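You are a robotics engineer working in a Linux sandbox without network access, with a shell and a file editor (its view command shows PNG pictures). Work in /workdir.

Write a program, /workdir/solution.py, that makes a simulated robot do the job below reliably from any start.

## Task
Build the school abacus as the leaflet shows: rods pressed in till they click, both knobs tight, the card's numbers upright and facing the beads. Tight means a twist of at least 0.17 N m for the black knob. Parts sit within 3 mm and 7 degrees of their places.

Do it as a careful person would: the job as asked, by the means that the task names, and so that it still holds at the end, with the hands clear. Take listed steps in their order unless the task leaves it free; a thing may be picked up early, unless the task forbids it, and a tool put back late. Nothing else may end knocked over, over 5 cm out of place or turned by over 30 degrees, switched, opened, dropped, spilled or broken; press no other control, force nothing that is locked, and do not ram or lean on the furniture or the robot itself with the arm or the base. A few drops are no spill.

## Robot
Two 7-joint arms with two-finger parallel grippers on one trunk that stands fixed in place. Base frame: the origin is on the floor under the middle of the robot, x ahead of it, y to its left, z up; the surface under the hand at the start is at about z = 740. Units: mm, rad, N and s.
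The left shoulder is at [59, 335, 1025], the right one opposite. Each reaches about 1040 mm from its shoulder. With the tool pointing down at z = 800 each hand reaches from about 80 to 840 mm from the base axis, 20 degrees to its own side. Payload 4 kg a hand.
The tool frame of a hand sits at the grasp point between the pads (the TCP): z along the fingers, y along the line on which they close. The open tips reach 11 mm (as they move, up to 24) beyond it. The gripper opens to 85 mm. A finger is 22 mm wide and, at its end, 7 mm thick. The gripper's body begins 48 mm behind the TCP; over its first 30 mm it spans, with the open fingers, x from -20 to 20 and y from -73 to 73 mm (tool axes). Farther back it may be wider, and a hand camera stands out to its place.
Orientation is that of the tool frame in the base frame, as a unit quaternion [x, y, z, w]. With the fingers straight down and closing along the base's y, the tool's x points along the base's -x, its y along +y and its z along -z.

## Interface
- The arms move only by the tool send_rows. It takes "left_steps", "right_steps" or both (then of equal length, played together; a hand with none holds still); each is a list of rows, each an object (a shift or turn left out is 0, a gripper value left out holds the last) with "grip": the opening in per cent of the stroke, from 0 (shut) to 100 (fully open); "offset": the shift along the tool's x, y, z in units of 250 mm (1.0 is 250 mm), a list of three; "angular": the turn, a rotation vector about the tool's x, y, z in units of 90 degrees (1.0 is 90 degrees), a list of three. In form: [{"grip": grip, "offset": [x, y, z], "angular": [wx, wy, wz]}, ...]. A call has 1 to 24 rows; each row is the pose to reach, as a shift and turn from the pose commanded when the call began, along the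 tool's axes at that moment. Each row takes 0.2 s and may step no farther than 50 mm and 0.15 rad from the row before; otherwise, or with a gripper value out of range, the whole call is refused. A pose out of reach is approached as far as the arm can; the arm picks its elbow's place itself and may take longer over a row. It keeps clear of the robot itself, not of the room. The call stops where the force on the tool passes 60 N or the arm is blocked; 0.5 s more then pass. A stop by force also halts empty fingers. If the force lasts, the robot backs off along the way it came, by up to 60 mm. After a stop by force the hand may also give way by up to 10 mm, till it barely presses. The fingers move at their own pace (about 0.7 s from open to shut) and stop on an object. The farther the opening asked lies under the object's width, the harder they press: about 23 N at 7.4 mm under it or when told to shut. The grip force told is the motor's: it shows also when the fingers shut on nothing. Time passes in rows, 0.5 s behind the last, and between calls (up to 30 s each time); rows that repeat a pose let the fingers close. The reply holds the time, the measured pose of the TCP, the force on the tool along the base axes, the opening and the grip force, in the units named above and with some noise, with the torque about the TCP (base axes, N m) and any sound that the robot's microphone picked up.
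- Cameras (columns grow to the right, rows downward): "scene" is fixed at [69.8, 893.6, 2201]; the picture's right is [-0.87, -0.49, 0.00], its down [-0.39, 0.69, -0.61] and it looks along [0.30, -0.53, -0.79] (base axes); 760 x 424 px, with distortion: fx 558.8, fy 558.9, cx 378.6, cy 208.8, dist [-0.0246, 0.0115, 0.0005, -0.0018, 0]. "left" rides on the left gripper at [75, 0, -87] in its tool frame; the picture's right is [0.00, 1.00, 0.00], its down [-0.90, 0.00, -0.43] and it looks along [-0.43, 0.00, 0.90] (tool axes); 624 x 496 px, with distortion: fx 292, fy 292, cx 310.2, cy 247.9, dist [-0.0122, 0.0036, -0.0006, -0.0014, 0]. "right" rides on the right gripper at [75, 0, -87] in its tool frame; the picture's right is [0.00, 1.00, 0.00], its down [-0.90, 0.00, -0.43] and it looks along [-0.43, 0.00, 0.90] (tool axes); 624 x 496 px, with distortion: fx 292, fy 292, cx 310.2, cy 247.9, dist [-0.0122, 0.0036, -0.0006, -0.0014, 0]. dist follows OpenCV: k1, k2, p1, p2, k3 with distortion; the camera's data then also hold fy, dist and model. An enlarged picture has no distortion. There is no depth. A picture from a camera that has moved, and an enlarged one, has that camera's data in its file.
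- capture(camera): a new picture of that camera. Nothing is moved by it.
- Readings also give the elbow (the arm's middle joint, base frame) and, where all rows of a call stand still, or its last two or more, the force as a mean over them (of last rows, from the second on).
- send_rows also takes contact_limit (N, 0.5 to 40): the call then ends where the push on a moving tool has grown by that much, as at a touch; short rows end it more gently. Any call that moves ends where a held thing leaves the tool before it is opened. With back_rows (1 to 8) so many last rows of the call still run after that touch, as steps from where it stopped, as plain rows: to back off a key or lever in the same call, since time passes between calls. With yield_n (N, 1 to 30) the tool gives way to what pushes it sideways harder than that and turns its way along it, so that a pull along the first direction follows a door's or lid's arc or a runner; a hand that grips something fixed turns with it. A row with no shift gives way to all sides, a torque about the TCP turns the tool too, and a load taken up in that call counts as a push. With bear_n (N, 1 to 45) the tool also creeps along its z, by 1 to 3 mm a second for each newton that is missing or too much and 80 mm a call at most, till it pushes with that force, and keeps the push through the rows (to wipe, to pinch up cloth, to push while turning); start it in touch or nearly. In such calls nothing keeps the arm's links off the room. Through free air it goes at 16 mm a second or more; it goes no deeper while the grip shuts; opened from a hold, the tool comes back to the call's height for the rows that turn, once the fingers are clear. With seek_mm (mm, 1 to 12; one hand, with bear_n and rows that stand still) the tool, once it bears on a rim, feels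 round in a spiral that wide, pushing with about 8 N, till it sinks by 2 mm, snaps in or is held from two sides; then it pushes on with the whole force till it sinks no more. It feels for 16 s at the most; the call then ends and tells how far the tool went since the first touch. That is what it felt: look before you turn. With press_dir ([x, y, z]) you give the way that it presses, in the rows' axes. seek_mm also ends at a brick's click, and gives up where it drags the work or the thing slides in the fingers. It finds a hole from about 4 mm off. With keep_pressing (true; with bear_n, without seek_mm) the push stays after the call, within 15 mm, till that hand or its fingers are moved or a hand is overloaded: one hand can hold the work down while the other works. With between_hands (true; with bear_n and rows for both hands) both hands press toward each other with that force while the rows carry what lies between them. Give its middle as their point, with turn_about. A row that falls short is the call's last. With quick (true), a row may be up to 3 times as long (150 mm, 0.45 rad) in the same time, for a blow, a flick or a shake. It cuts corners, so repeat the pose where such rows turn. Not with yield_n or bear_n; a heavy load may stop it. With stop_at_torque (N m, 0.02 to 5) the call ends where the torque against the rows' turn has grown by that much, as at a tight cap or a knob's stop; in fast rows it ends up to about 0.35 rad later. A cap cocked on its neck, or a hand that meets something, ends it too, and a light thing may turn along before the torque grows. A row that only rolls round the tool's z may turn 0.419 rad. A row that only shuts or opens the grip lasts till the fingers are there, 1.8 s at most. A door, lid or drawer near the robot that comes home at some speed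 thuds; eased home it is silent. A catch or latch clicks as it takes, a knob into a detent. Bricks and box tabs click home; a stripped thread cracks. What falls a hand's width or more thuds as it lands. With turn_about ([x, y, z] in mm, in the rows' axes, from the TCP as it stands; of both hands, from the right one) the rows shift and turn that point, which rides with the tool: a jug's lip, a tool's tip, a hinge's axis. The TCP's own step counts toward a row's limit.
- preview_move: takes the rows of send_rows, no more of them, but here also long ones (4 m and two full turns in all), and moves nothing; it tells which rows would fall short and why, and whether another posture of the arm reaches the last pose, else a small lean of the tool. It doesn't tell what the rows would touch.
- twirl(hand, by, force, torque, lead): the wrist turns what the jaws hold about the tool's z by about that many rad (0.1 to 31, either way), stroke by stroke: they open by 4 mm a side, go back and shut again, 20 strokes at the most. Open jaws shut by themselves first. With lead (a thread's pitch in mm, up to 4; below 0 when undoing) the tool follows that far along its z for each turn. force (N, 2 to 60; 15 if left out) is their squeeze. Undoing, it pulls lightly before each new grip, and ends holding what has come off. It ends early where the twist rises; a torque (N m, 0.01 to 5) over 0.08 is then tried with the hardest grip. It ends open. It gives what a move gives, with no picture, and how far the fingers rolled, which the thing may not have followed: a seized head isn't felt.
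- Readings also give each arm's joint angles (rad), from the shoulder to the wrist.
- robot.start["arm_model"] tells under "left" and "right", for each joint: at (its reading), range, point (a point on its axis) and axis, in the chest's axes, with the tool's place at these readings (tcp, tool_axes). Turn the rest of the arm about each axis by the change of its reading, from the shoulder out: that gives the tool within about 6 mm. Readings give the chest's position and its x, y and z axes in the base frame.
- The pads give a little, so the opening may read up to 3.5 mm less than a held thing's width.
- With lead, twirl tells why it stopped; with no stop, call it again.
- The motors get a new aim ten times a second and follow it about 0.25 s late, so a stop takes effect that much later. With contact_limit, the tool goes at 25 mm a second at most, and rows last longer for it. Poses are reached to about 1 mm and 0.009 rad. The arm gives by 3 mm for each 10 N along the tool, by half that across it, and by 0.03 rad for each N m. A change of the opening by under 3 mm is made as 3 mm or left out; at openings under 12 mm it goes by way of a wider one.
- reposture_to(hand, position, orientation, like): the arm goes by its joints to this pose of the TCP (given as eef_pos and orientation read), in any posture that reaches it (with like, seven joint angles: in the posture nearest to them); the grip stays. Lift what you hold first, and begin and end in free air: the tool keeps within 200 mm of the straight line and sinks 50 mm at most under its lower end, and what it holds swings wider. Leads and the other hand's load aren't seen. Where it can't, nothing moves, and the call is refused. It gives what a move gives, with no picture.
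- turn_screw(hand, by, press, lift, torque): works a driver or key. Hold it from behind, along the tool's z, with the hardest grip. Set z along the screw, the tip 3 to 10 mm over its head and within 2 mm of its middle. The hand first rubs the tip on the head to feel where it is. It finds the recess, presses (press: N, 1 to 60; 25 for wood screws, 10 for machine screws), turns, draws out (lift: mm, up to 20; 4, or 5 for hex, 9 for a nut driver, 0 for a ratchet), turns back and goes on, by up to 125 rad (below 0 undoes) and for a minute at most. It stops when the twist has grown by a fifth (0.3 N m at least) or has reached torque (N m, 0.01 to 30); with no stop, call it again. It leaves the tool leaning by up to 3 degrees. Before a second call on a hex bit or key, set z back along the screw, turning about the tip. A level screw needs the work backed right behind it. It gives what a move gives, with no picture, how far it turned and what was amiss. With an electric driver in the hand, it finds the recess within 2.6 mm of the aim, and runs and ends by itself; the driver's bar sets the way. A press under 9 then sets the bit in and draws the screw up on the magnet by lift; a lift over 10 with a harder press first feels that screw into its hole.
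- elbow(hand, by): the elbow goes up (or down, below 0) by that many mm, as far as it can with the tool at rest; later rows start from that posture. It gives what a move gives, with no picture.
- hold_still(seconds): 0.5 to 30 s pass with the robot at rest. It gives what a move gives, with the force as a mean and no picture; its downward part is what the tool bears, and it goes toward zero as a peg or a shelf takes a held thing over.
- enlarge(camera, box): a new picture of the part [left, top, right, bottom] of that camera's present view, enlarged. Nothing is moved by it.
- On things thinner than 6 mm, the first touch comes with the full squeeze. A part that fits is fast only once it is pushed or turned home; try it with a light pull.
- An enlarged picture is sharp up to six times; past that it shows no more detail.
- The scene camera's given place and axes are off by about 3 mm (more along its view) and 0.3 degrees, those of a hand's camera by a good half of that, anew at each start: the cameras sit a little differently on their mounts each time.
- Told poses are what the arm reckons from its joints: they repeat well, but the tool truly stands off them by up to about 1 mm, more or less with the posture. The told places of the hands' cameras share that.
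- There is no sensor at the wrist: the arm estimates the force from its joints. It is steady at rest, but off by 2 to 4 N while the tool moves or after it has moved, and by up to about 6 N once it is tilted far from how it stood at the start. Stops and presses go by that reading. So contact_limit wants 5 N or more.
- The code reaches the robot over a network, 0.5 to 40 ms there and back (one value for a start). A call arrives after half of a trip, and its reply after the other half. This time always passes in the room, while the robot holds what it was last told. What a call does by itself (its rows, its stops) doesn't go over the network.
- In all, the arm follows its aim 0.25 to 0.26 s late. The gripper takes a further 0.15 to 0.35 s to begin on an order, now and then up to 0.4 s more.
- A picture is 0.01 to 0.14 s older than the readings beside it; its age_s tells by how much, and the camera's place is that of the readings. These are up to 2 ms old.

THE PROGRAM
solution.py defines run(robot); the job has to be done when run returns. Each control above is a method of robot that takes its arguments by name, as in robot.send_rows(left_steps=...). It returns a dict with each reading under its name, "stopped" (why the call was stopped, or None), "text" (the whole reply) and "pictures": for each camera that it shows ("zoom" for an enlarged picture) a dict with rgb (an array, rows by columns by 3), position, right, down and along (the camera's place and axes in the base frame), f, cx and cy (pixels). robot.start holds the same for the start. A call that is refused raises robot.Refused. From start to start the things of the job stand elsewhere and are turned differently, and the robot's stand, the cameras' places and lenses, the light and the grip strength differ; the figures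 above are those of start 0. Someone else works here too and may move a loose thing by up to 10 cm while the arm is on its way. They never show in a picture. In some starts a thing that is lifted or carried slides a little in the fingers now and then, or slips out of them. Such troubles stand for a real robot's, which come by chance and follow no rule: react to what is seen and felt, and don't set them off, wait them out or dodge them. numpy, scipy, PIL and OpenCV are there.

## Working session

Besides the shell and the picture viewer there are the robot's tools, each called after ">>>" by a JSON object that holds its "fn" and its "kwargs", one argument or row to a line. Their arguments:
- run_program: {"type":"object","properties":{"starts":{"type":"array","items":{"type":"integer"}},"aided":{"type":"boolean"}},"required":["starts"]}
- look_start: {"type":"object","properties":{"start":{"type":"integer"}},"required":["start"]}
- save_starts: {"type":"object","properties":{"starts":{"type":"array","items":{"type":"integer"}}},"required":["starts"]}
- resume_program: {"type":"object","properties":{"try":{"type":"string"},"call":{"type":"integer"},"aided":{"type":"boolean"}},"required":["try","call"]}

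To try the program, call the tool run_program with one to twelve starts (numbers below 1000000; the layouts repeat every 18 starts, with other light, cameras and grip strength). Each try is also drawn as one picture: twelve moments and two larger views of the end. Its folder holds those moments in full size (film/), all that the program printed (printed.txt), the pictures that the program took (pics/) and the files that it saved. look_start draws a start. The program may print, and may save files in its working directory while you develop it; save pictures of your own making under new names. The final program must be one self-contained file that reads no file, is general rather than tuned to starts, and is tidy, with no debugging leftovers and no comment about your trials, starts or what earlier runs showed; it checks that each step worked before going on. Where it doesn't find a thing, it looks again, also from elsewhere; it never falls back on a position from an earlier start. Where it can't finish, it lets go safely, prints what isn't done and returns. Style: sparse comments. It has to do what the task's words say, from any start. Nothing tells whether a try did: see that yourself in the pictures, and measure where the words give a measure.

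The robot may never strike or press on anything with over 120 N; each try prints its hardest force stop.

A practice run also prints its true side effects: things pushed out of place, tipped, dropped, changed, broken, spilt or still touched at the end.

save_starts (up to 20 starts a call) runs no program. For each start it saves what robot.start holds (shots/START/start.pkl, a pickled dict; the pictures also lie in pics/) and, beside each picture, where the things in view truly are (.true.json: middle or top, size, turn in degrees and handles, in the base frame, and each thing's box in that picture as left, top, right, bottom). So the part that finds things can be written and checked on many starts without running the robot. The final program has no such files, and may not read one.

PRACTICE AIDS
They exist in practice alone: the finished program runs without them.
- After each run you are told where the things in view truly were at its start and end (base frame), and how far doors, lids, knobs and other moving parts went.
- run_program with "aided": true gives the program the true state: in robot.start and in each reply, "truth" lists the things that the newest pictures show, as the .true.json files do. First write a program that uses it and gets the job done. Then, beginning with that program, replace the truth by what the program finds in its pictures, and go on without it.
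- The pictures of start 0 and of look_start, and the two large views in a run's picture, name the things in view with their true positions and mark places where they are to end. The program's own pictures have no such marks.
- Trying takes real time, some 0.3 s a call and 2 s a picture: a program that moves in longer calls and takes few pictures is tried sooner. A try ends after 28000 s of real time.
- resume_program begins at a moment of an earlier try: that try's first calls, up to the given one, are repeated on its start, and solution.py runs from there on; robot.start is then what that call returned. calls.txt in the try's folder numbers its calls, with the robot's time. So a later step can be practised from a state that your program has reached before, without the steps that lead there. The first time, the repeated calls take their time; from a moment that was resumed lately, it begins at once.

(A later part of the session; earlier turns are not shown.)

```bash
cd /workdir; cat src/f_job.py
```

```text
# load: points on the part, in the tool's frame; home: where it came from, and socket: how deep it stood in there.
Held = namedtuple("Held", "grasp load home socket")


def spiral(pitch, reach, stretch=1.0):
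    """Offsets on a honeycomb, the nearest first; stretch favours the first axis."""
    points = pitch * np.array([(a + b / 2, b * 0.866) for a in range(-9, 10) for b in range(-9, 10)])
    far = np.linalg.norm(points / (stretch, 1), axis=1)
    return points[np.argsort(far, kind="stable")][:np.count_nonzero(far <= reach)]


def grips(arm, width):
    return max(0.7, width - 4.5) < arm.gap < width + 1.5


class Hands(Planner):
    """Taking, carrying and setting in."""

    def __init__(self, robot):
        super().__init__(robot)
        self.held = None

    def attempt(self, what, step, *args):
        for _ in range(8):
            try:
                return step(*args)
            except (Trouble, self.robot.Refused) as trouble:
                print(f"{what}: {trouble}")
                self.put_back()
                self.oriented.clear()
                self.surveyed = False
        raise Trouble(f"{what} did not come off")

    def ready(self, plan_of):
        """Have the arm that is to do the work find the base."""
        arm = plan_of().grasp.arm
        self.use(arm)
        if arm not in self.oriented:
            self.orient(arm)
        return arm

    def take(self, grasp, outline, lift, socket=0.0):
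        """Grip a part from the pose over it and lift it; outline: points on the part."""
        arm = grasp.arm
        if not arm.move(grasp.pose, pace=6, contact_limit=6) and arm.lower(grasp.pose.p[2]) > grasp.pose.p[2] + 2.5:
            arm.shunned.append(grasp.pose)
            arm.rise(lift)
            raise Missed("something is in the fingers' way")
        arm.grip(0)
        if not grips(arm, grasp.width):
            arm.shunned += [grasp.pose] * (arm.gap > 0.7)
            arm.grip(grasp.gap)
            arm.rise(lift)
            raise Missed("the grip missed")
        self.held = Held(grasp, (outline - arm.aim.p) @ arm.aim_axes, arm.aim, socket)
        self.left.heard = self.right.heard = ""
        arm.rise(lift, pace=10)
        self.check_grip()

    def check_grip(self):
        grasp = self.held.grasp
        if grasp.arm.gap < 0.7:
            raise Dropped("the part has slipped out of the fingers")
        if not grips(grasp.arm, grasp.width):
            self.held = self.held._replace(grasp=grasp._replace(width=grasp.arm.gap + 1))
            raise Trouble("the part has turned in the fingers")

    def carry(self, goal, slide=0.0):
        """To slide over the goal, leaving that much room under the part on the way, as far as the arm reaches."""
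        arm, load = self.held.grasp.arm, self.held.load
        while slide and math.inf in [arm.strain(shifted(pose, (slide + 5) * UP)) for pose in (arm.aim, goal)]:
            slide = max(0, slide - 10)
        load = np.concatenate([load, load - slide * arm.aim_axes[2]])
        try:
            self.travel(arm, shifted(goal, slide * UP), load=load, pace=35.0)
        finally:
            arm.shunned += [self.held.grasp.pose] * arm.fell_short
            self.check_grip()

    def feel_in(self, rim, depth, offsets):
        """Lower the held part into its seat; where it lands on the rim, lift it and try next to that place."""
        arm = self.held.grasp.arm
        start, axes, enough = arm.aim, tool_axes(arm.aim.yaw, 0.0)[:, :2], max(depth - 3, depth / 2)

        def sinks_in(offset):
            arm.move(start._replace(p=start.p + axes @ offset + (arm.aim.p[2] - start.p[2]) * UP))
            level = arm.lower(rim - depth - 3)
            self.check_grip()
            return level < rim - enough or "snap" in arm.heard

        if sinks_in(offsets[0]):
            return
        # The part may have slid in the fingers, so the rim's height is felt for beside the seat.
        first = arm.p[2]
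        arm.rise(depth + 3)
        if sinks_in((0, 6)):
            return
        rim = arm.p[2]
        for offset in offsets[0 if first < rim - enough else 1:]:
            arm.rise(3 + max(0, rim - arm.p[2]))
            if sinks_in(offset):
                return
        raise Trouble("the part does not go in")

    def set_in(self, plan, offsets, slide):
        """Carry the held part to its seat and leave it there; False if it fell from the fingers before that."""
        try:
            self.carry(shifted(plan.above, 12 * UP), slide)
            self.feel_in(plan.above.p[2], plan.sink, offsets)
        except Dropped as trouble:
            print(trouble)
            self.release(plan.grasp.gap)
            self.surveyed = False
            return False
        self.release(plan.grasp.width + 11)
        return True

    def release(self, gap):
        arm, self.held = self.held.grasp.arm, None
        arm.grip(gap)

    def put_back(self):
        """Return what the hand still holds to where it came from, or else set it down where the hand is."""
        if self.held is None:
            return
        grasp, _, home, socket = self.held
        try:
            self.check_grip()
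            self.carry(shifted(home, (socket + 15) * UP), SLIDE if socket else 0.0)
            if socket:
                self.feel_in(home.p[2] + socket, socket, spiral(1.5, 5.0))
            else:
                grasp.arm.lower(home.p[2])
        except (Trouble, self.robot.Refused):
            if grasp.arm.gap > 0.7:
                grasp.arm.lower(home.p[2] - socket, pace=4)
        self.release(grasp.gap)
        grasp.arm.rise(30)

    def feel_height(self, p):
        """How far over the point p the shut fingers come down on something."""
        arm = self.ready(lambda: self.plan_touch(p))
        touch = self.plan_touch(p)
        self.travel(touch.grasp.arm, shifted(touch.above, 22 * UP), gap=0)
        arm = touch.grasp.arm
        arm.lower(touch.above.p[2] + 7)
        height = arm.lower(touch.above.p[2] - 6, pace=1.2) - touch.above.p[2]
        arm.rise(20)
        return height

    def pick(self, thing, grasp):
        """Take a bead or knob, if it still lies where it was seen."""
        arm = grasp.arm
        self.travel(arm, shifted(grasp.pose, 35 * UP), gap=grasp.gap)
        seen, score = track(arm.look(thing.p + 26 * circle(8)), thing)
        if score < 0.15 or np.linalg.norm(seen - thing.p) > 4:
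            raise Trouble("the part is no longer where it was")
        self.take(grasp, thing.p + box_points(*[(-14, 14)] * 3, 7), 25)
        self.forget(thing)

    def fetch(self, kind, direct):
        """Take up a bead or knob so that it can go straight to its place; the plan for that."""
        def outlook(thing):
            floor = min(self.relief(thing.p, thing).height(thing.p), self.kit.origin[2] + TRAY_W)
            plan = direct(Thing(kind, vec(*thing.p[:2], floor + extent(kind, 1.0)), UP))
            return (plan.cost, plan.grasp.arm, thing) if plan else (50, self.nearer(thing.p), thing)

        thing = None
        for _ in range(10):
            _, arm, thing = min(map(outlook, [thing] if thing else self.known(kind)), key=lambda option: option[0])
            thing = self.inspect(arm, thing)
            if thing is None:
                continue
            neighbours = [other for other in self.loose[:-1] if np.linalg.norm(other.p - thing.p) < 65]
            plan = direct(thing) if thing.axis[2] > LEVEL else None
            if plan is None:
                neighbours = [other if other.axis is not None else self.inspect(arm, other) for other in neighbours]
                plan = direct(thing) if thing.axis[2] > LEVEL else None
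            if plan is not None:
                self.ready(lambda: plan)
                plan = direct(thing) or plan
                self.pick(thing, plan.grasp)
                return plan
            thing = self.relay(thing, direct) or self.clear_away(neighbours)
        raise Trouble("no such part could be taken")

    def clear_away(self, things):
        if not any(thing and self.relay(thing, lambda after: True) for thing in things):
            raise Trouble("there is no room to take the part")

    def relay(self, thing, onward):
        """Lay a thing down at a better place; None if there is no way to."""
        plan = self.plan_relay(thing, onward)
        if plan is None:
            return None
        self.pick(thing, plan.grasp)
        self.loose.append(Thing(thing.kind, self.lay_down(plan, 42), None))
        return self.loose[-1]

    def lay_down(self, plan, gap):
        """Leave the held part on the tray; where it was let go."""
        arm = plan.grasp.arm
        self.carry(plan.above)
        arm.lower(plan.above.p[2] - plan.sink, pace=4)
        self.check_grip()
        place = arm.p + arm.axes @ plan.grasp.hold
        self.release(gap)
        arm.rise(25, pace=10)
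        return place


class Job(Hands):
    """The steps of the leaflet."""

    def __init__(self, robot):
        super().__init__(robot)
        self.holder = None
        self.clicked = set()
        self.last_plan = None

    def set_up(self):
        self.look_for_kit()
        for arm in (self.right, self.left):
            self.calibrate(arm)
        self.survey_table()

    def stand_rod(self, colour):
        astray = len(self.rods) + len(self.spare_rods) < len(COLUMNS)
        rod = self.find_rod() if astray else None
        plan = self.take_spare_rod(colour) if rod is None else self.take_lying_rod(rod, colour)
        if self.set_in(plan, spiral(1.1, 2.3, 1.5), SLIDE):
            plan.grasp.arm.rise(65)
        elif self.feel_height(self.kit.at(0, COLUMNS[colour], ROD_W)) < -4:
            raise Trouble("the rod is not in its hole")
        if any("snap" in arm.heard for arm in self.arms):
            self.clicked.add(colour)
        self.rods.add(colour)
        self.spare_rods = HOLDER_HOLES[:4 - len(self.rods)]
        self.oriented.clear()

    def take_spare_rod(self, colour):
        def plan_of():
            holder = self.holder or Kit(self.kit.at(HOLDER), self.kit.yaw)
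            return self.plan_carry(Kit(holder.at(0.7, hole, 32), holder.yaw),
                                   Kit(self.kit.at(0, COLUMNS[colour], 58), self.kit.yaw), 13, 0, 26, 6, turns=True)

        self.spare_rods = HOLDER_HOLES[:4 - len(self.rods)]
        hole = self.spare_rods[-1]
        arm = self.ready(plan_of)
        if self.holder is None:
            spots = self.kit.at(box_points((-22, 22), (-92, 92), (1, 2), 200) + HOLDER)
            self.holder = self.search(arm, spots, lambda view: find_holder(view, self.kit), "the rods' holder",
                                      near=220, tilt=2 * DEG)
        plan = plan_of()
        self.travel(plan.grasp.arm, shifted(plan.grasp.pose, 65 * UP), gap=plan.grasp.gap)
        try:
            self.take(plan.grasp, self.holder.at(box_points((-4, 4), (hole - 4, hole + 4), (-26, 66), 8)), 34, 26)
        except Missed:
            self.spare_rods = self.spare_rods[:-1]
            raise
        # The way leads behind the post, not over the narrow gap in front of the base.
        via = plan.above._replace(p=self.kit.at(45, -150, plan.above.p[2] - self.kit.origin[2] + 12))
        if plan.grasp.arm.effort(via, SLIDE + 30) < 1:
            self.carry(via, SLIDE)
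        return plan

    def take_lying_rod(self, rod, colour):
        """Take up a rod that has fallen, after laying it at a better place if need be."""
        for _ in range(3):
            direct = self.plan_rod(rod, colour)
            if direct is not None:
                self.ready(lambda: direct)
            plan = (self.plan_rod(rod, colour) or direct) if direct else self.plan_rod_relay(rod, colour)
            if plan is None:
                break
            arm = plan.grasp.arm
            self.travel(arm, shifted(plan.grasp.pose, 30 * UP), gap=plan.grasp.gap)
            self.take(plan.grasp, rod.p + np.outer(np.linspace(-50, 50, 21), rod.axis) - 3 * UP, 25)
            if direct is not None:
                return plan
            rod = self.inspect_rod(Thing("rod", self.lay_down(plan, 26), heading(plan.above.yaw)))
            if rod is None:
                break
        raise Trouble("the fallen rod cannot be taken up")

    def press_rod(self, colour):
        if colour in self.clicked:
            return
        self.ready(lambda: self.plan_touch(self.kit.at(0, COLUMNS[colour], ROD_W)))
        _, grasp, touch, _ = self.plan_touch(self.kit.at(0, COLUMNS[colour], ROD_W))
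        arm, above = grasp.arm, shifted(touch, 7 * UP)
        self.travel(arm, above, gap=0)
        arm.heard = ""
        # The arm gives like a spring; the last push is harder than a contact limit can be set.
        for force, limit in ((20, {"contact_limit": 20}), (40, {"contact_limit": 40}), (56, {})):
            arm.move(shifted(touch, -(4 + 0.75 * force) * UP), pace=2.5, **limit)
            arm.move(above)
            if "snap" in arm.heard:
                self.clicked.add(colour)
                return
        raise Trouble("the rod has not clicked")

    def count(self, colour, arm):
        spots = np.concatenate([self.kit.at(0, COLUMNS[colour], 14 * k) + 22 * circle(8) for k in (1, BEADS[colour])])
        # Seen from the back, the label behind the stack would pass for one more bead.
        sides = [heading(self.kit.yaw + turn * DEG) for turn in (180, 150, 210, 125, 235)]
        view = self.look_at(arm, spots, near=160, tilt=36 * DEG, sides=sides)
        self.stacks[colour] = count_beads(view, self.kit, colour)

    def thread_bead(self, colour, count):
        if not self.surveyed:
            self.count(colour, self.nearer(self.kit.at(0, COLUMNS[colour], 0)))
        if self.stacks[colour] >= count:
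            return
        plan = self.fetch(colour, self.plan_bead)
        arm = plan.grasp.arm
        self.carry(shifted(plan.above, 13 * UP))
        self.feel_in(plan.above.p[2], 14, spiral(2.0, 3.0, 1.5))
        arm.lower(plan.above.p[2] - plan.sink, pace=4)
        self.release(36)
        self.stacks[colour] += 1
        arm.move(shifted(plan.above, 10 * UP), pace=25)
        self.count(colour, arm)
        if self.stacks[colour] < count:
            raise Trouble("the bead is not on its rod")

    def fit_rail(self):
        if not self.rail_on:
            self.set_rail_on()
        height = self.feel_height(self.kit.at(0, 0, RAIL_W))
        self.rail_on = height > -4
        if not -4 < height < 2.5:
            raise Trouble("the rail does not lie on its posts")

    def set_rail_on(self):
        def plan_of():
            return self.plan_carry(Kit(rail.at(0, 0, -5), rail.yaw),
                                   Kit(self.kit.at(0, 0, STUD_W + 5), self.kit.yaw), 20, 14, 40, 22)

        rail = Kit(self.kit.at(RAIL_REST), self.kit.yaw)
        self.oriented.clear()
        arm = self.ready(plan_of)
        spots = rail.at(box_points((-16, 16), (-134, 134), (1, 2), 300))
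        rail = self.search(arm, spots, lambda view: find_rail(view, rail), "the rail", near=200, tilt=8 * DEG)
        plan = plan_of()
        self.travel(plan.grasp.arm, shifted(plan.grasp.pose, 30 * UP), gap=plan.grasp.gap)
        self.take(plan.grasp, rail.at(box_points((-11, 11), (-132, 132), (-10, 0), 8)), 20)
        self.set_in(plan, spiral(1.5, 3.0, 1.3), 15)
        self.rail_on = True
        plan.grasp.arm.rise(30)

    def screw_knob(self, v):
        if v not in self.knobs:
            self.oriented.clear()
            plan = self.fetch("knob", lambda thing: self.plan_knob(thing, v))
            self.carry(shifted(plan.above, 12 * UP))
            # The stud enters so little that the rim's height always has to be felt.
            self.feel_in(plan.above.p[2] - 4, plan.sink, spiral(1.2, 2.6, 1.3))
            self.last_plan, self.held = plan._replace(above=plan.grasp.arm.aim), None
            self.knobs.add(v)
        self.tighten(self.last_plan)
        height = self.feel_height(self.kit.at(0, v, KNOB_W))
        if height < -4:
            self.knobs.remove(v)
        if not -4 < height < 2.5:
            raise Trouble("the knob is not down on the rail")

    def tighten(self, plan):
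        arm, pose = plan.grasp.arm, plan.above
        if np.linalg.norm(arm.aim.p - pose.p) > 1:
            self.travel(arm, shifted(pose, 30 * UP), gap=40)
            arm.move(pose, pace=4, contact_limit=6)
            arm.twirl(-6)
        for _ in range(7):
            tight = arm.twirl(31, force=15, torque=0.27)
            if tight or arm.gap < 20:
                break
            arm.move(Pose(vec(*pose.p[:2], max(arm.aim.p[2], pose.p[2] - 7)), arm.aim.yaw, 0.0))
        there = arm.gap > 20
        arm.rise(30, gap=45)
        if there and not tight:
            raise Trouble("the knob does not come tight")

    def look_at_card(self, arm, foot):
        """The middle of the card's row of numbers; foot is about the middle of its lower edge."""
        near = Kit(foot + FIELDS_W * UP, self.kit.yaw)
        spots = near.at(box_points((-18, -16), (-100, 100), (-18, 18), 300))
        return self.search(arm, spots, lambda view: find_card(view, near), "the card", near=170, tilt=25 * DEG,
                           sides=[-heading(near.yaw)]).origin

    def plan_card(self, fields):
        source = Kit(vec(*fields[:2], self.kit.origin[2] + TRAY_W + 107), self.kit.yaw)
        return self.plan_carry(source, Kit(self.kit.at(SLOT_U, 0, 107), self.kit.yaw), -SLOT_W, 0, 26, 3)

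    def insert_card(self):
        if self.card != "fitted":
            self.set_card_in()
        arm, pose = self.last_plan.grasp.arm, shifted(self.last_plan.above, 10 * UP)
        for _ in range(8):
            self.steady_card(arm, pose)
            try:
                u, v, w = self.kit.local(self.look_at_card(arm, self.kit.at(SLOT_U, 0, SLOT_W)))
            except Trouble:
                self.card = "at rest"
                raise
            if abs(v) > 3 or abs(w - FIELDS_W - SLOT_W) > 3:
                raise Trouble("the card is not down in its slot")
            if abs(u + 1.5 - SLOT_U) < 4:
                break
            pose = shifted(pose, math.copysign(0.5, SLOT_U - u) * heading(self.kit.yaw))

    def set_card_in(self):
        self.oriented.clear()
        arm = self.ready(lambda: self.plan_card(self.kit.at(CARD_REST)))
        u, v, _ = self.kit.local(self.look_at_card(arm, self.kit.at(CARD_REST)))
        # The card leans in its stand, and comes upright in the grip.
        middle = self.kit.at((u + 1.5 + CARD_REST[0]) / 2, v, TRAY_W)
        self.last_plan = plan = self.plan_card(middle)
        self.travel(plan.grasp.arm, shifted(plan.grasp.pose, 60 * UP), gap=plan.grasp.gap)
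        self.take(plan.grasp, Kit(middle, self.kit.yaw).at(box_points((-3, 3), (-95, 95), (0, 125), 8)), 24, 16)
        self.card = "in hand"
        try:
            self.set_in(plan, spiral(1.2, 3.0), SLIDE)
            self.card = "fitted"
        finally:
            self.card = "at rest" if self.card == "in hand" else self.card

    def steady_card(self, arm, pose):
        """The card has play in its slot: bring it upright between the fingers without gripping it."""
        if np.linalg.norm((arm.p - pose.p)[:2]) > 5:
            self.travel(arm, shifted(pose, 35 * UP), gap=38)
        arm.move(pose, pace=8)
        arm.grip(5.5)
        arm.rise(0, dwell=6)
        arm.rise(30, pace=4)


def run(robot):
    job = Job(robot)
    steps = [("finding the kit", job.set_up)]
    steps += [(f"standing the {colour} column's rod", job.stand_rod, colour) for colour in COLUMNS]
    steps += [(f"pressing in the {colour} column's rod", job.press_rod, colour) for colour in reversed(COLUMNS)]
    steps += [(f"threading {colour} bead {k + 1}", job.thread_bead, colour, k + 1)
              for colour, count in BEADS.items() for k in range(count)]
    steps += [("fitting the top rail", job.fit_rail)]
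    steps += [(f"tightening the {side} knob", job.screw_knob, v) for side, v in zip(("right", "left"), POSTS)]
    steps += [("standing the card in its slot", job.insert_card)]
    try:
        while steps:
            job.attempt(*steps[0])
            steps.pop(0)
    except (Trouble, robot.Refused):
        print("Not done: " + "; ".join(step[0] for step in steps))
    for arm in job.arms if job.kit else ():
        try:
            job.park(arm)
        except (Trouble, robot.Refused):
            print(f"The {arm.side} hand is not back at rest")
```

```bash
cd /workdir; cat src/a_motion.py src/c_room.py
```

```text
import math
from collections import namedtuple
from functools import lru_cache
from itertools import product

import cv2
import numpy as np
from scipy.optimize import least_squares
from scipy.spatial.transform import Rotation

UP = np.array([0.0, 0.0, 1.0])
DEG = math.pi / 180

# Robot
WRIST_BACK, REACH = 309.5, 712.0
STROKE = 85.0
CLEAR_OF_FINGERS = 0.12

# yaw: the bearing of the camera's side of the tool; lean > 0 tips the fingers toward that side.
Pose = namedtuple("Pose", "p yaw lean")


class Trouble(Exception):
    """A step did not come off."""


class Missed(Trouble):
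    """The fingers did not find the part."""


class Dropped(Trouble):
    """The part has left the fingers."""


def vec(*values):
    return np.array(values, float)


def unit(v):
    return v / np.linalg.norm(v, axis=-1, keepdims=True)


def wrap(angle):
    return (angle + math.pi) % math.tau - math.pi


def heading(yaw):
    return vec(math.cos(yaw), math.sin(yaw), 0)


def circle(count):
    angles = np.arange(count) * math.tau / count
    return np.column_stack([np.cos(angles), np.sin(angles), np.zeros(count)])


def tool_axes(yaw, lean):
    ahead = heading(yaw)
    x = math.cos(lean) * ahead + math.sin(lean) * UP
    z = math.sin(lean) * ahead - math.cos(lean) * UP
    return np.column_stack([x, np.cross(z, x), z])


def shifted(pose, shift):
    return pose._replace(p=pose.p + shift)


def holding(p, yaw, lean, hold):
    """The pose at which the point hold of the tool lies at p."""
    return Pose(p - tool_axes(yaw, lean) @ hold, yaw, lean)


def between(first, last, step, turn):
    angle = math.hypot(last.yaw - first.yaw, last.lean - first.lean)
    count = max(1, math.ceil(max(np.linalg.norm(last.p - first.p) / step, angle / turn)))
    return [Pose(*(a + (b - a) * k / count for a, b in zip(first, last))) for k in range(count + 1)]


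def tip_reach(gap):
    return float(np.interp(gap, [0, 20, 28, 35, 45, 60, 85], [24, 24, 23.6, 22.8, 21.5, 18.6, 11]))


class Arm:
    """One arm; it keeps track of the commanded pose, from which all rows count."""

    def __init__(self, robot, side):
        self.robot, self.side = robot, side
        self.sign = 1 if side == "left" else -1
        chest = np.array(robot.start["chest position"])
        self.shoulder = chest + robot.start["arm_model"][side]["point"][1]
        self.heard = ""
        self.kit = None
        self.shunned = []
        self.read(robot.start)
        self.resync()
        picture = robot.start["pictures"][side]
        self.white = white_of(picture)
        self.eye_turn, self.eye_shift = np.eye(3), np.zeros(3)
        self.lens = View(picture, self.white)
        self.eye_at, self.eye_axes = (self.lens.eye - self.p) @ self.axes, self.lens.axes @ self.axes

    def read(self, reply):
        self.reply = reply
        self.p = np.array(reply[self.side + "_eef_pos"], float)
        self.axes = Rotation.from_quat(reply[self.side + "_orientation"]).as_matrix()
        self.force = np.array(reply[self.side + "_contact_force"], float)
        self.gap = reply[self.side + "_finger_gap"]
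        self.joints = reply[self.side + "_joint angles"]
        self.fell_short = "out of reach" in reply["text"]
        self.heard += "".join(s for s in reply["text"].splitlines() if s.startswith("heard"))
        return reply

    def resync(self):
        y, z = self.axes[:, 1], self.axes[:, 2]
        yaw = math.atan2(y[0], -y[1])
        # The last joint tells which way round the wrist is wound.
        wound = self.bearing(self.p) - self.sign * self.joints[6]
        self.aim = Pose(self.p.copy(), wound + wrap(yaw - wound), math.atan2(z @ heading(yaw), -z[2]))
        self.aim_axes = self.axes.copy()
        self.samples = 1

    def bearing(self, p):
        return math.atan2(p[1] - self.shoulder[1], p[0] - self.shoulder[0])

    def strain(self, pose, slack=False):
        """How awkward a pose is for the arm; infinite where it is out of reach."""
        fingers = tool_axes(pose.yaw, pose.lean)[:, 2]
        bearing = self.bearing(pose.p)
        stretch = np.linalg.norm(pose.p - WRIST_BACK * fingers - self.shoulder)
        inward = -self.sign * (pose.yaw - bearing) / DEG
        outward = fingers @ heading(bearing)
        folded = np.interp(stretch, [450, 600, REACH], [0.75, 0.55, 0.25])
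        if not (250 < stretch < REACH + 8 * slack and -125 - 10 * slack < inward < 178 + 15 * slack
                and outward > -folded - 0.08 * slack):
            return math.inf
        failures = sum(abs(pose.yaw - other.yaw) + 3 * abs(pose.lean - other.lean) < 0.45
                       and np.linalg.norm(pose.p - other.p) < 50 for other in self.shunned)
        return (max(0, stretch - 670) / 30 + max(0, abs(inward - 20) - 90) / 40
                + 3 * max(0, -outward - 0.15) + 4 * max(0, outward - 0.55) + 5 * failures)

    def effort(self, pose, lift):
        """The strain of working at a pose and of rising from it."""
        return max(self.strain(pose), self.strain(shifted(pose, lift * UP)))

    def pixels(self, points, pose):
        """Where the points would lie in the picture from a pose, and whether they would all show."""
        sights = ((np.atleast_2d(points) - pose.p) @ tool_axes(pose.yaw, pose.lean) - self.eye_at) @ self.eye_axes.T
        flat = sights[:, :2] / np.maximum(sights[:, 2:], 1.0)
        shown = (np.abs(flat[:, 0]) < 0.95) & (flat[:, 1] > -0.75) & (flat[:, 1] < CLEAR_OF_FINGERS)
        return flat * self.lens.f + self.lens.K[:2, 2], bool(shown.all())

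    def look(self, points=None):
        """A picture from the hand, enlarged to the points."""
        if points is None:
            picture = self.robot.capture(camera=self.side)["pictures"][self.side]
        else:
            pixels, _ = self.pixels(points, self.aim)
            size = vec(self.lens.width, self.lens.height)
            low, high = pixels.min(axis=0), pixels.max(axis=0)
            half = size * np.clip(((high - low) / size).max(), 1 / 6, 1) / 2
            middle = np.clip((low + high) / 2, half, size - half)
            box = [int(round(x)) for x in (*(middle - half), *(middle + half))]
            picture = self.robot.enlarge(camera=self.side, box=box)["pictures"]["zoom"]
        return View(picture, self.white, self.eye_turn, self.eye_shift)

    def row(self, pose, gap=None):
        turn = Rotation.from_matrix(self.aim_axes.T @ tool_axes(pose.yaw, pose.lean)).as_rotvec()
        row = {"offset": (self.aim_axes.T @ (pose.p - self.aim.p) / 250).tolist(),
               "angular": (turn / (90 * DEG)).tolist()}
        if gap is not None:
            row["grip"] = float(np.clip(100 * gap / STROKE, 0, 100))
        return row

    def move(self, *goals, pace=40.0, gap=None, dwell=0, **options):
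        """Go through the goals on straight lines; False if the arm was stopped or fell short."""
        path, last = [], self.aim
        for goal in goals:
            path += between(last, goal, pace, 0.125)[1:]
            if goal is not goals[-1]:
                path.append(goal)
            last = goal
        path += [last] * dwell
        while path:
            part, path, begin = path[:24], path[24:], self.aim
            rows = [self.row(pose, gap) for pose in part]
            reply = self.read(self.robot.send_rows(**{self.side + "_steps": rows}, **options))
            if reply["stopped"] or self.fell_short:
                self.resync()
                return False
            self.aim, self.aim_axes = part[-1], tool_axes(part[-1].yaw, part[-1].lean)
            if np.linalg.norm(self.force) < 5 and np.linalg.norm(self.aim.p - begin.p) > 3:
                self.trim()
        return True

    def trim(self):
        """In free air the measured pose scatters round the commanded one."""
        self.samples = 1 if np.linalg.norm(self.p - self.aim.p) > 2.5 else min(self.samples + 1, 8)
        turn = Rotation.from_matrix(self.axes @ self.aim_axes.T).as_rotvec()
        self.aim = shifted(self.aim, (self.p - self.aim.p) / self.samples)
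        self.aim_axes = Rotation.from_rotvec(turn / self.samples).as_matrix() @ self.aim_axes

    def grip(self, gap):
        rows = [{"grip": float(np.clip(100 * gap / STROKE, 0, 100))}]
        self.read(self.robot.send_rows(**{self.side + "_steps": rows}))

    def rise(self, by, **options):
        return self.move(shifted(self.aim, by * UP), **options)

    def lower(self, z, pace=2.0):
        """Sink gently to the height z or till a touch that repeats; the height reached."""
        for _ in range(12):
            before = self.p[2]
            if self.move(shifted(self.aim, (z - self.aim.p[2]) * UP), pace=pace, contact_limit=6) \
                    or before - self.p[2] < 1.0 or "left the tool" in self.reply["text"]:
                break
            pace = 1.2
        return self.p[2]

    def twirl(self, by, **options):
        """Turn a knob on its thread; True if the twist stopped it."""
        reply = self.read(self.robot.twirl(hand=self.side, by=by, lead=math.copysign(PITCH, by), **options))
        self.resync()
        return "twist at the wrist rose" in reply["text"]

    def tangled(self):
        return self.joints[1] < -0.45 or self.joints[5] < 0

    def reposture(self, p):
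        """By the joints to p, with the elbow up and the wrist unwound; False if there is no such way."""
        bearing = self.bearing(p)
        orientation = Rotation.from_matrix(tool_axes(bearing, 0.0)).as_quat()
        try:
            self.read(self.robot.reposture_to(hand=self.side, position=p.tolist(), orientation=orientation.tolist(),
                                              like=[-self.sign * bearing, 0.4, 0, 1.5, 0, 1.2, 0]))
        except self.robot.Refused:
            return False
        self.resync()
        return True


def box_points(x, y, z, step):
    grid = np.stack(np.meshgrid(*(np.linspace(a, b, math.ceil((b - a) / step) + 1) for a, b in (x, y, z))), axis=-1)
    grid = grid.reshape(-1, 3)
    return grid[((grid == grid.min(axis=0)) | (grid == grid.max(axis=0))).any(axis=1)]


@lru_cache(maxsize=None)
def hand_points(*gaps):
    """The hand's skin in the tool's frame, with the fingers at each of these openings."""
    half = [box_points((-21, 21), (0, 48), (-100, -47), 7),
            box_points((-12, 12), (48, 72), (-100, -62), 7),
            box_points((-56, -30), (0, 21), (-126, -79), 7),
            box_points((30, 104), (0, 24), (-168, -81), 7)]
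    ring = np.linspace(-90, 90, 21) * DEG
    half += [np.column_stack([46 * np.sin(ring), 46 * np.cos(ring), np.full(21, z)]) for z in range(-250, -90, 15)]
    for gap in gaps:
        inner, tip = gap / 2, tip_reach(gap)
        half += [box_points((-11, 11), (inner, inner + 7.5), (tip - 8, tip), 3),
                 box_points((-11, 11), (inner, inner + 13.5), (tip - 42, tip - 6.5), 4),
                 box_points((-14, 14), (inner + 6, inner + 33), (tip - 60, tip - 41), 5),
                 box_points((-20, 20), (inner, inner + 22), (-50, tip - 58), 5)]
        half += [box_points((-9, 9), (y - 8, y), (z - 4, z), 5)
                 for y, z in np.linspace((inner + 33, tip - 44), (70, -62), 8)]
    half = np.concatenate(half)
    return np.concatenate([half, half * (1, -1, 1)])


class Relief:
    """The height of everything on the table, on a millimetre grid in the kit's frame."""
    LOW, SIZE = vec(-320, -700), (760, 1400)

    def __init__(self, kit, blocks, discs, open_to):
        self.kit, self.grown = kit, {}
        # Behind the tray stands the leaflet, leaning back.
        behind = np.clip(np.arange(self.SIZE[0]) + self.LOW[0] - open_to, 0, 130)
        self.top = np.repeat((TABLE_W + 2.1 * behind)[:, None], self.SIZE[1], axis=1).astype(np.float32)
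        shapes = [(np.array(list(product(u, v)))[[0, 1, 3, 2]], w) for u, v, w in blocks]
        shapes += [(vec(u, v) + radius * circle(16)[:, :2], w) for u, v, radius, w in discs]
        for outline, w in sorted(shapes, key=lambda shape: shape[1]):
            cv2.fillConvexPoly(self.top, np.round((outline - self.LOW)[:, ::-1]).astype(np.int32), float(w))

    def height(self, points, margin=0):
        if margin not in self.grown:
            self.grown[margin] = cv2.dilate(self.top, disc(margin))
        cells = np.round(self.kit.local(points)[..., :2] - self.LOW).astype(int)
        cells = np.clip(cells, 0, np.array(self.SIZE) - 1)
        return self.kit.origin[2] + self.grown[margin][cells[..., 0], cells[..., 1]]

    def floors(self, p):
        """The heights on which a part near p may lie."""
        around = self.height(p + 7 * circle(12)) - self.kit.origin[2]
        return [self.kit.origin[2] + w for w in FLOORS if (np.abs(around - w) < 0.01).any()]

    def room(self, pose, skin, margin):
        """How far the hand could sink from a pose, keeping that margin at its sides."""
        points = pose.p + skin @ tool_axes(pose.yaw, pose.lean).T
        return float((points[:, 2] - self.height(points, margin)).min())

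    def sees(self, eye, points, margin=1):
        """The share of the points that nothing hides."""
        steps = np.arange(4.0, 200.0, 2.0)[:, None, None]
        lines = points + steps * unit(eye - points)
        return float((lines[..., 2] > self.height(lines, margin)).all(axis=0).mean())
```

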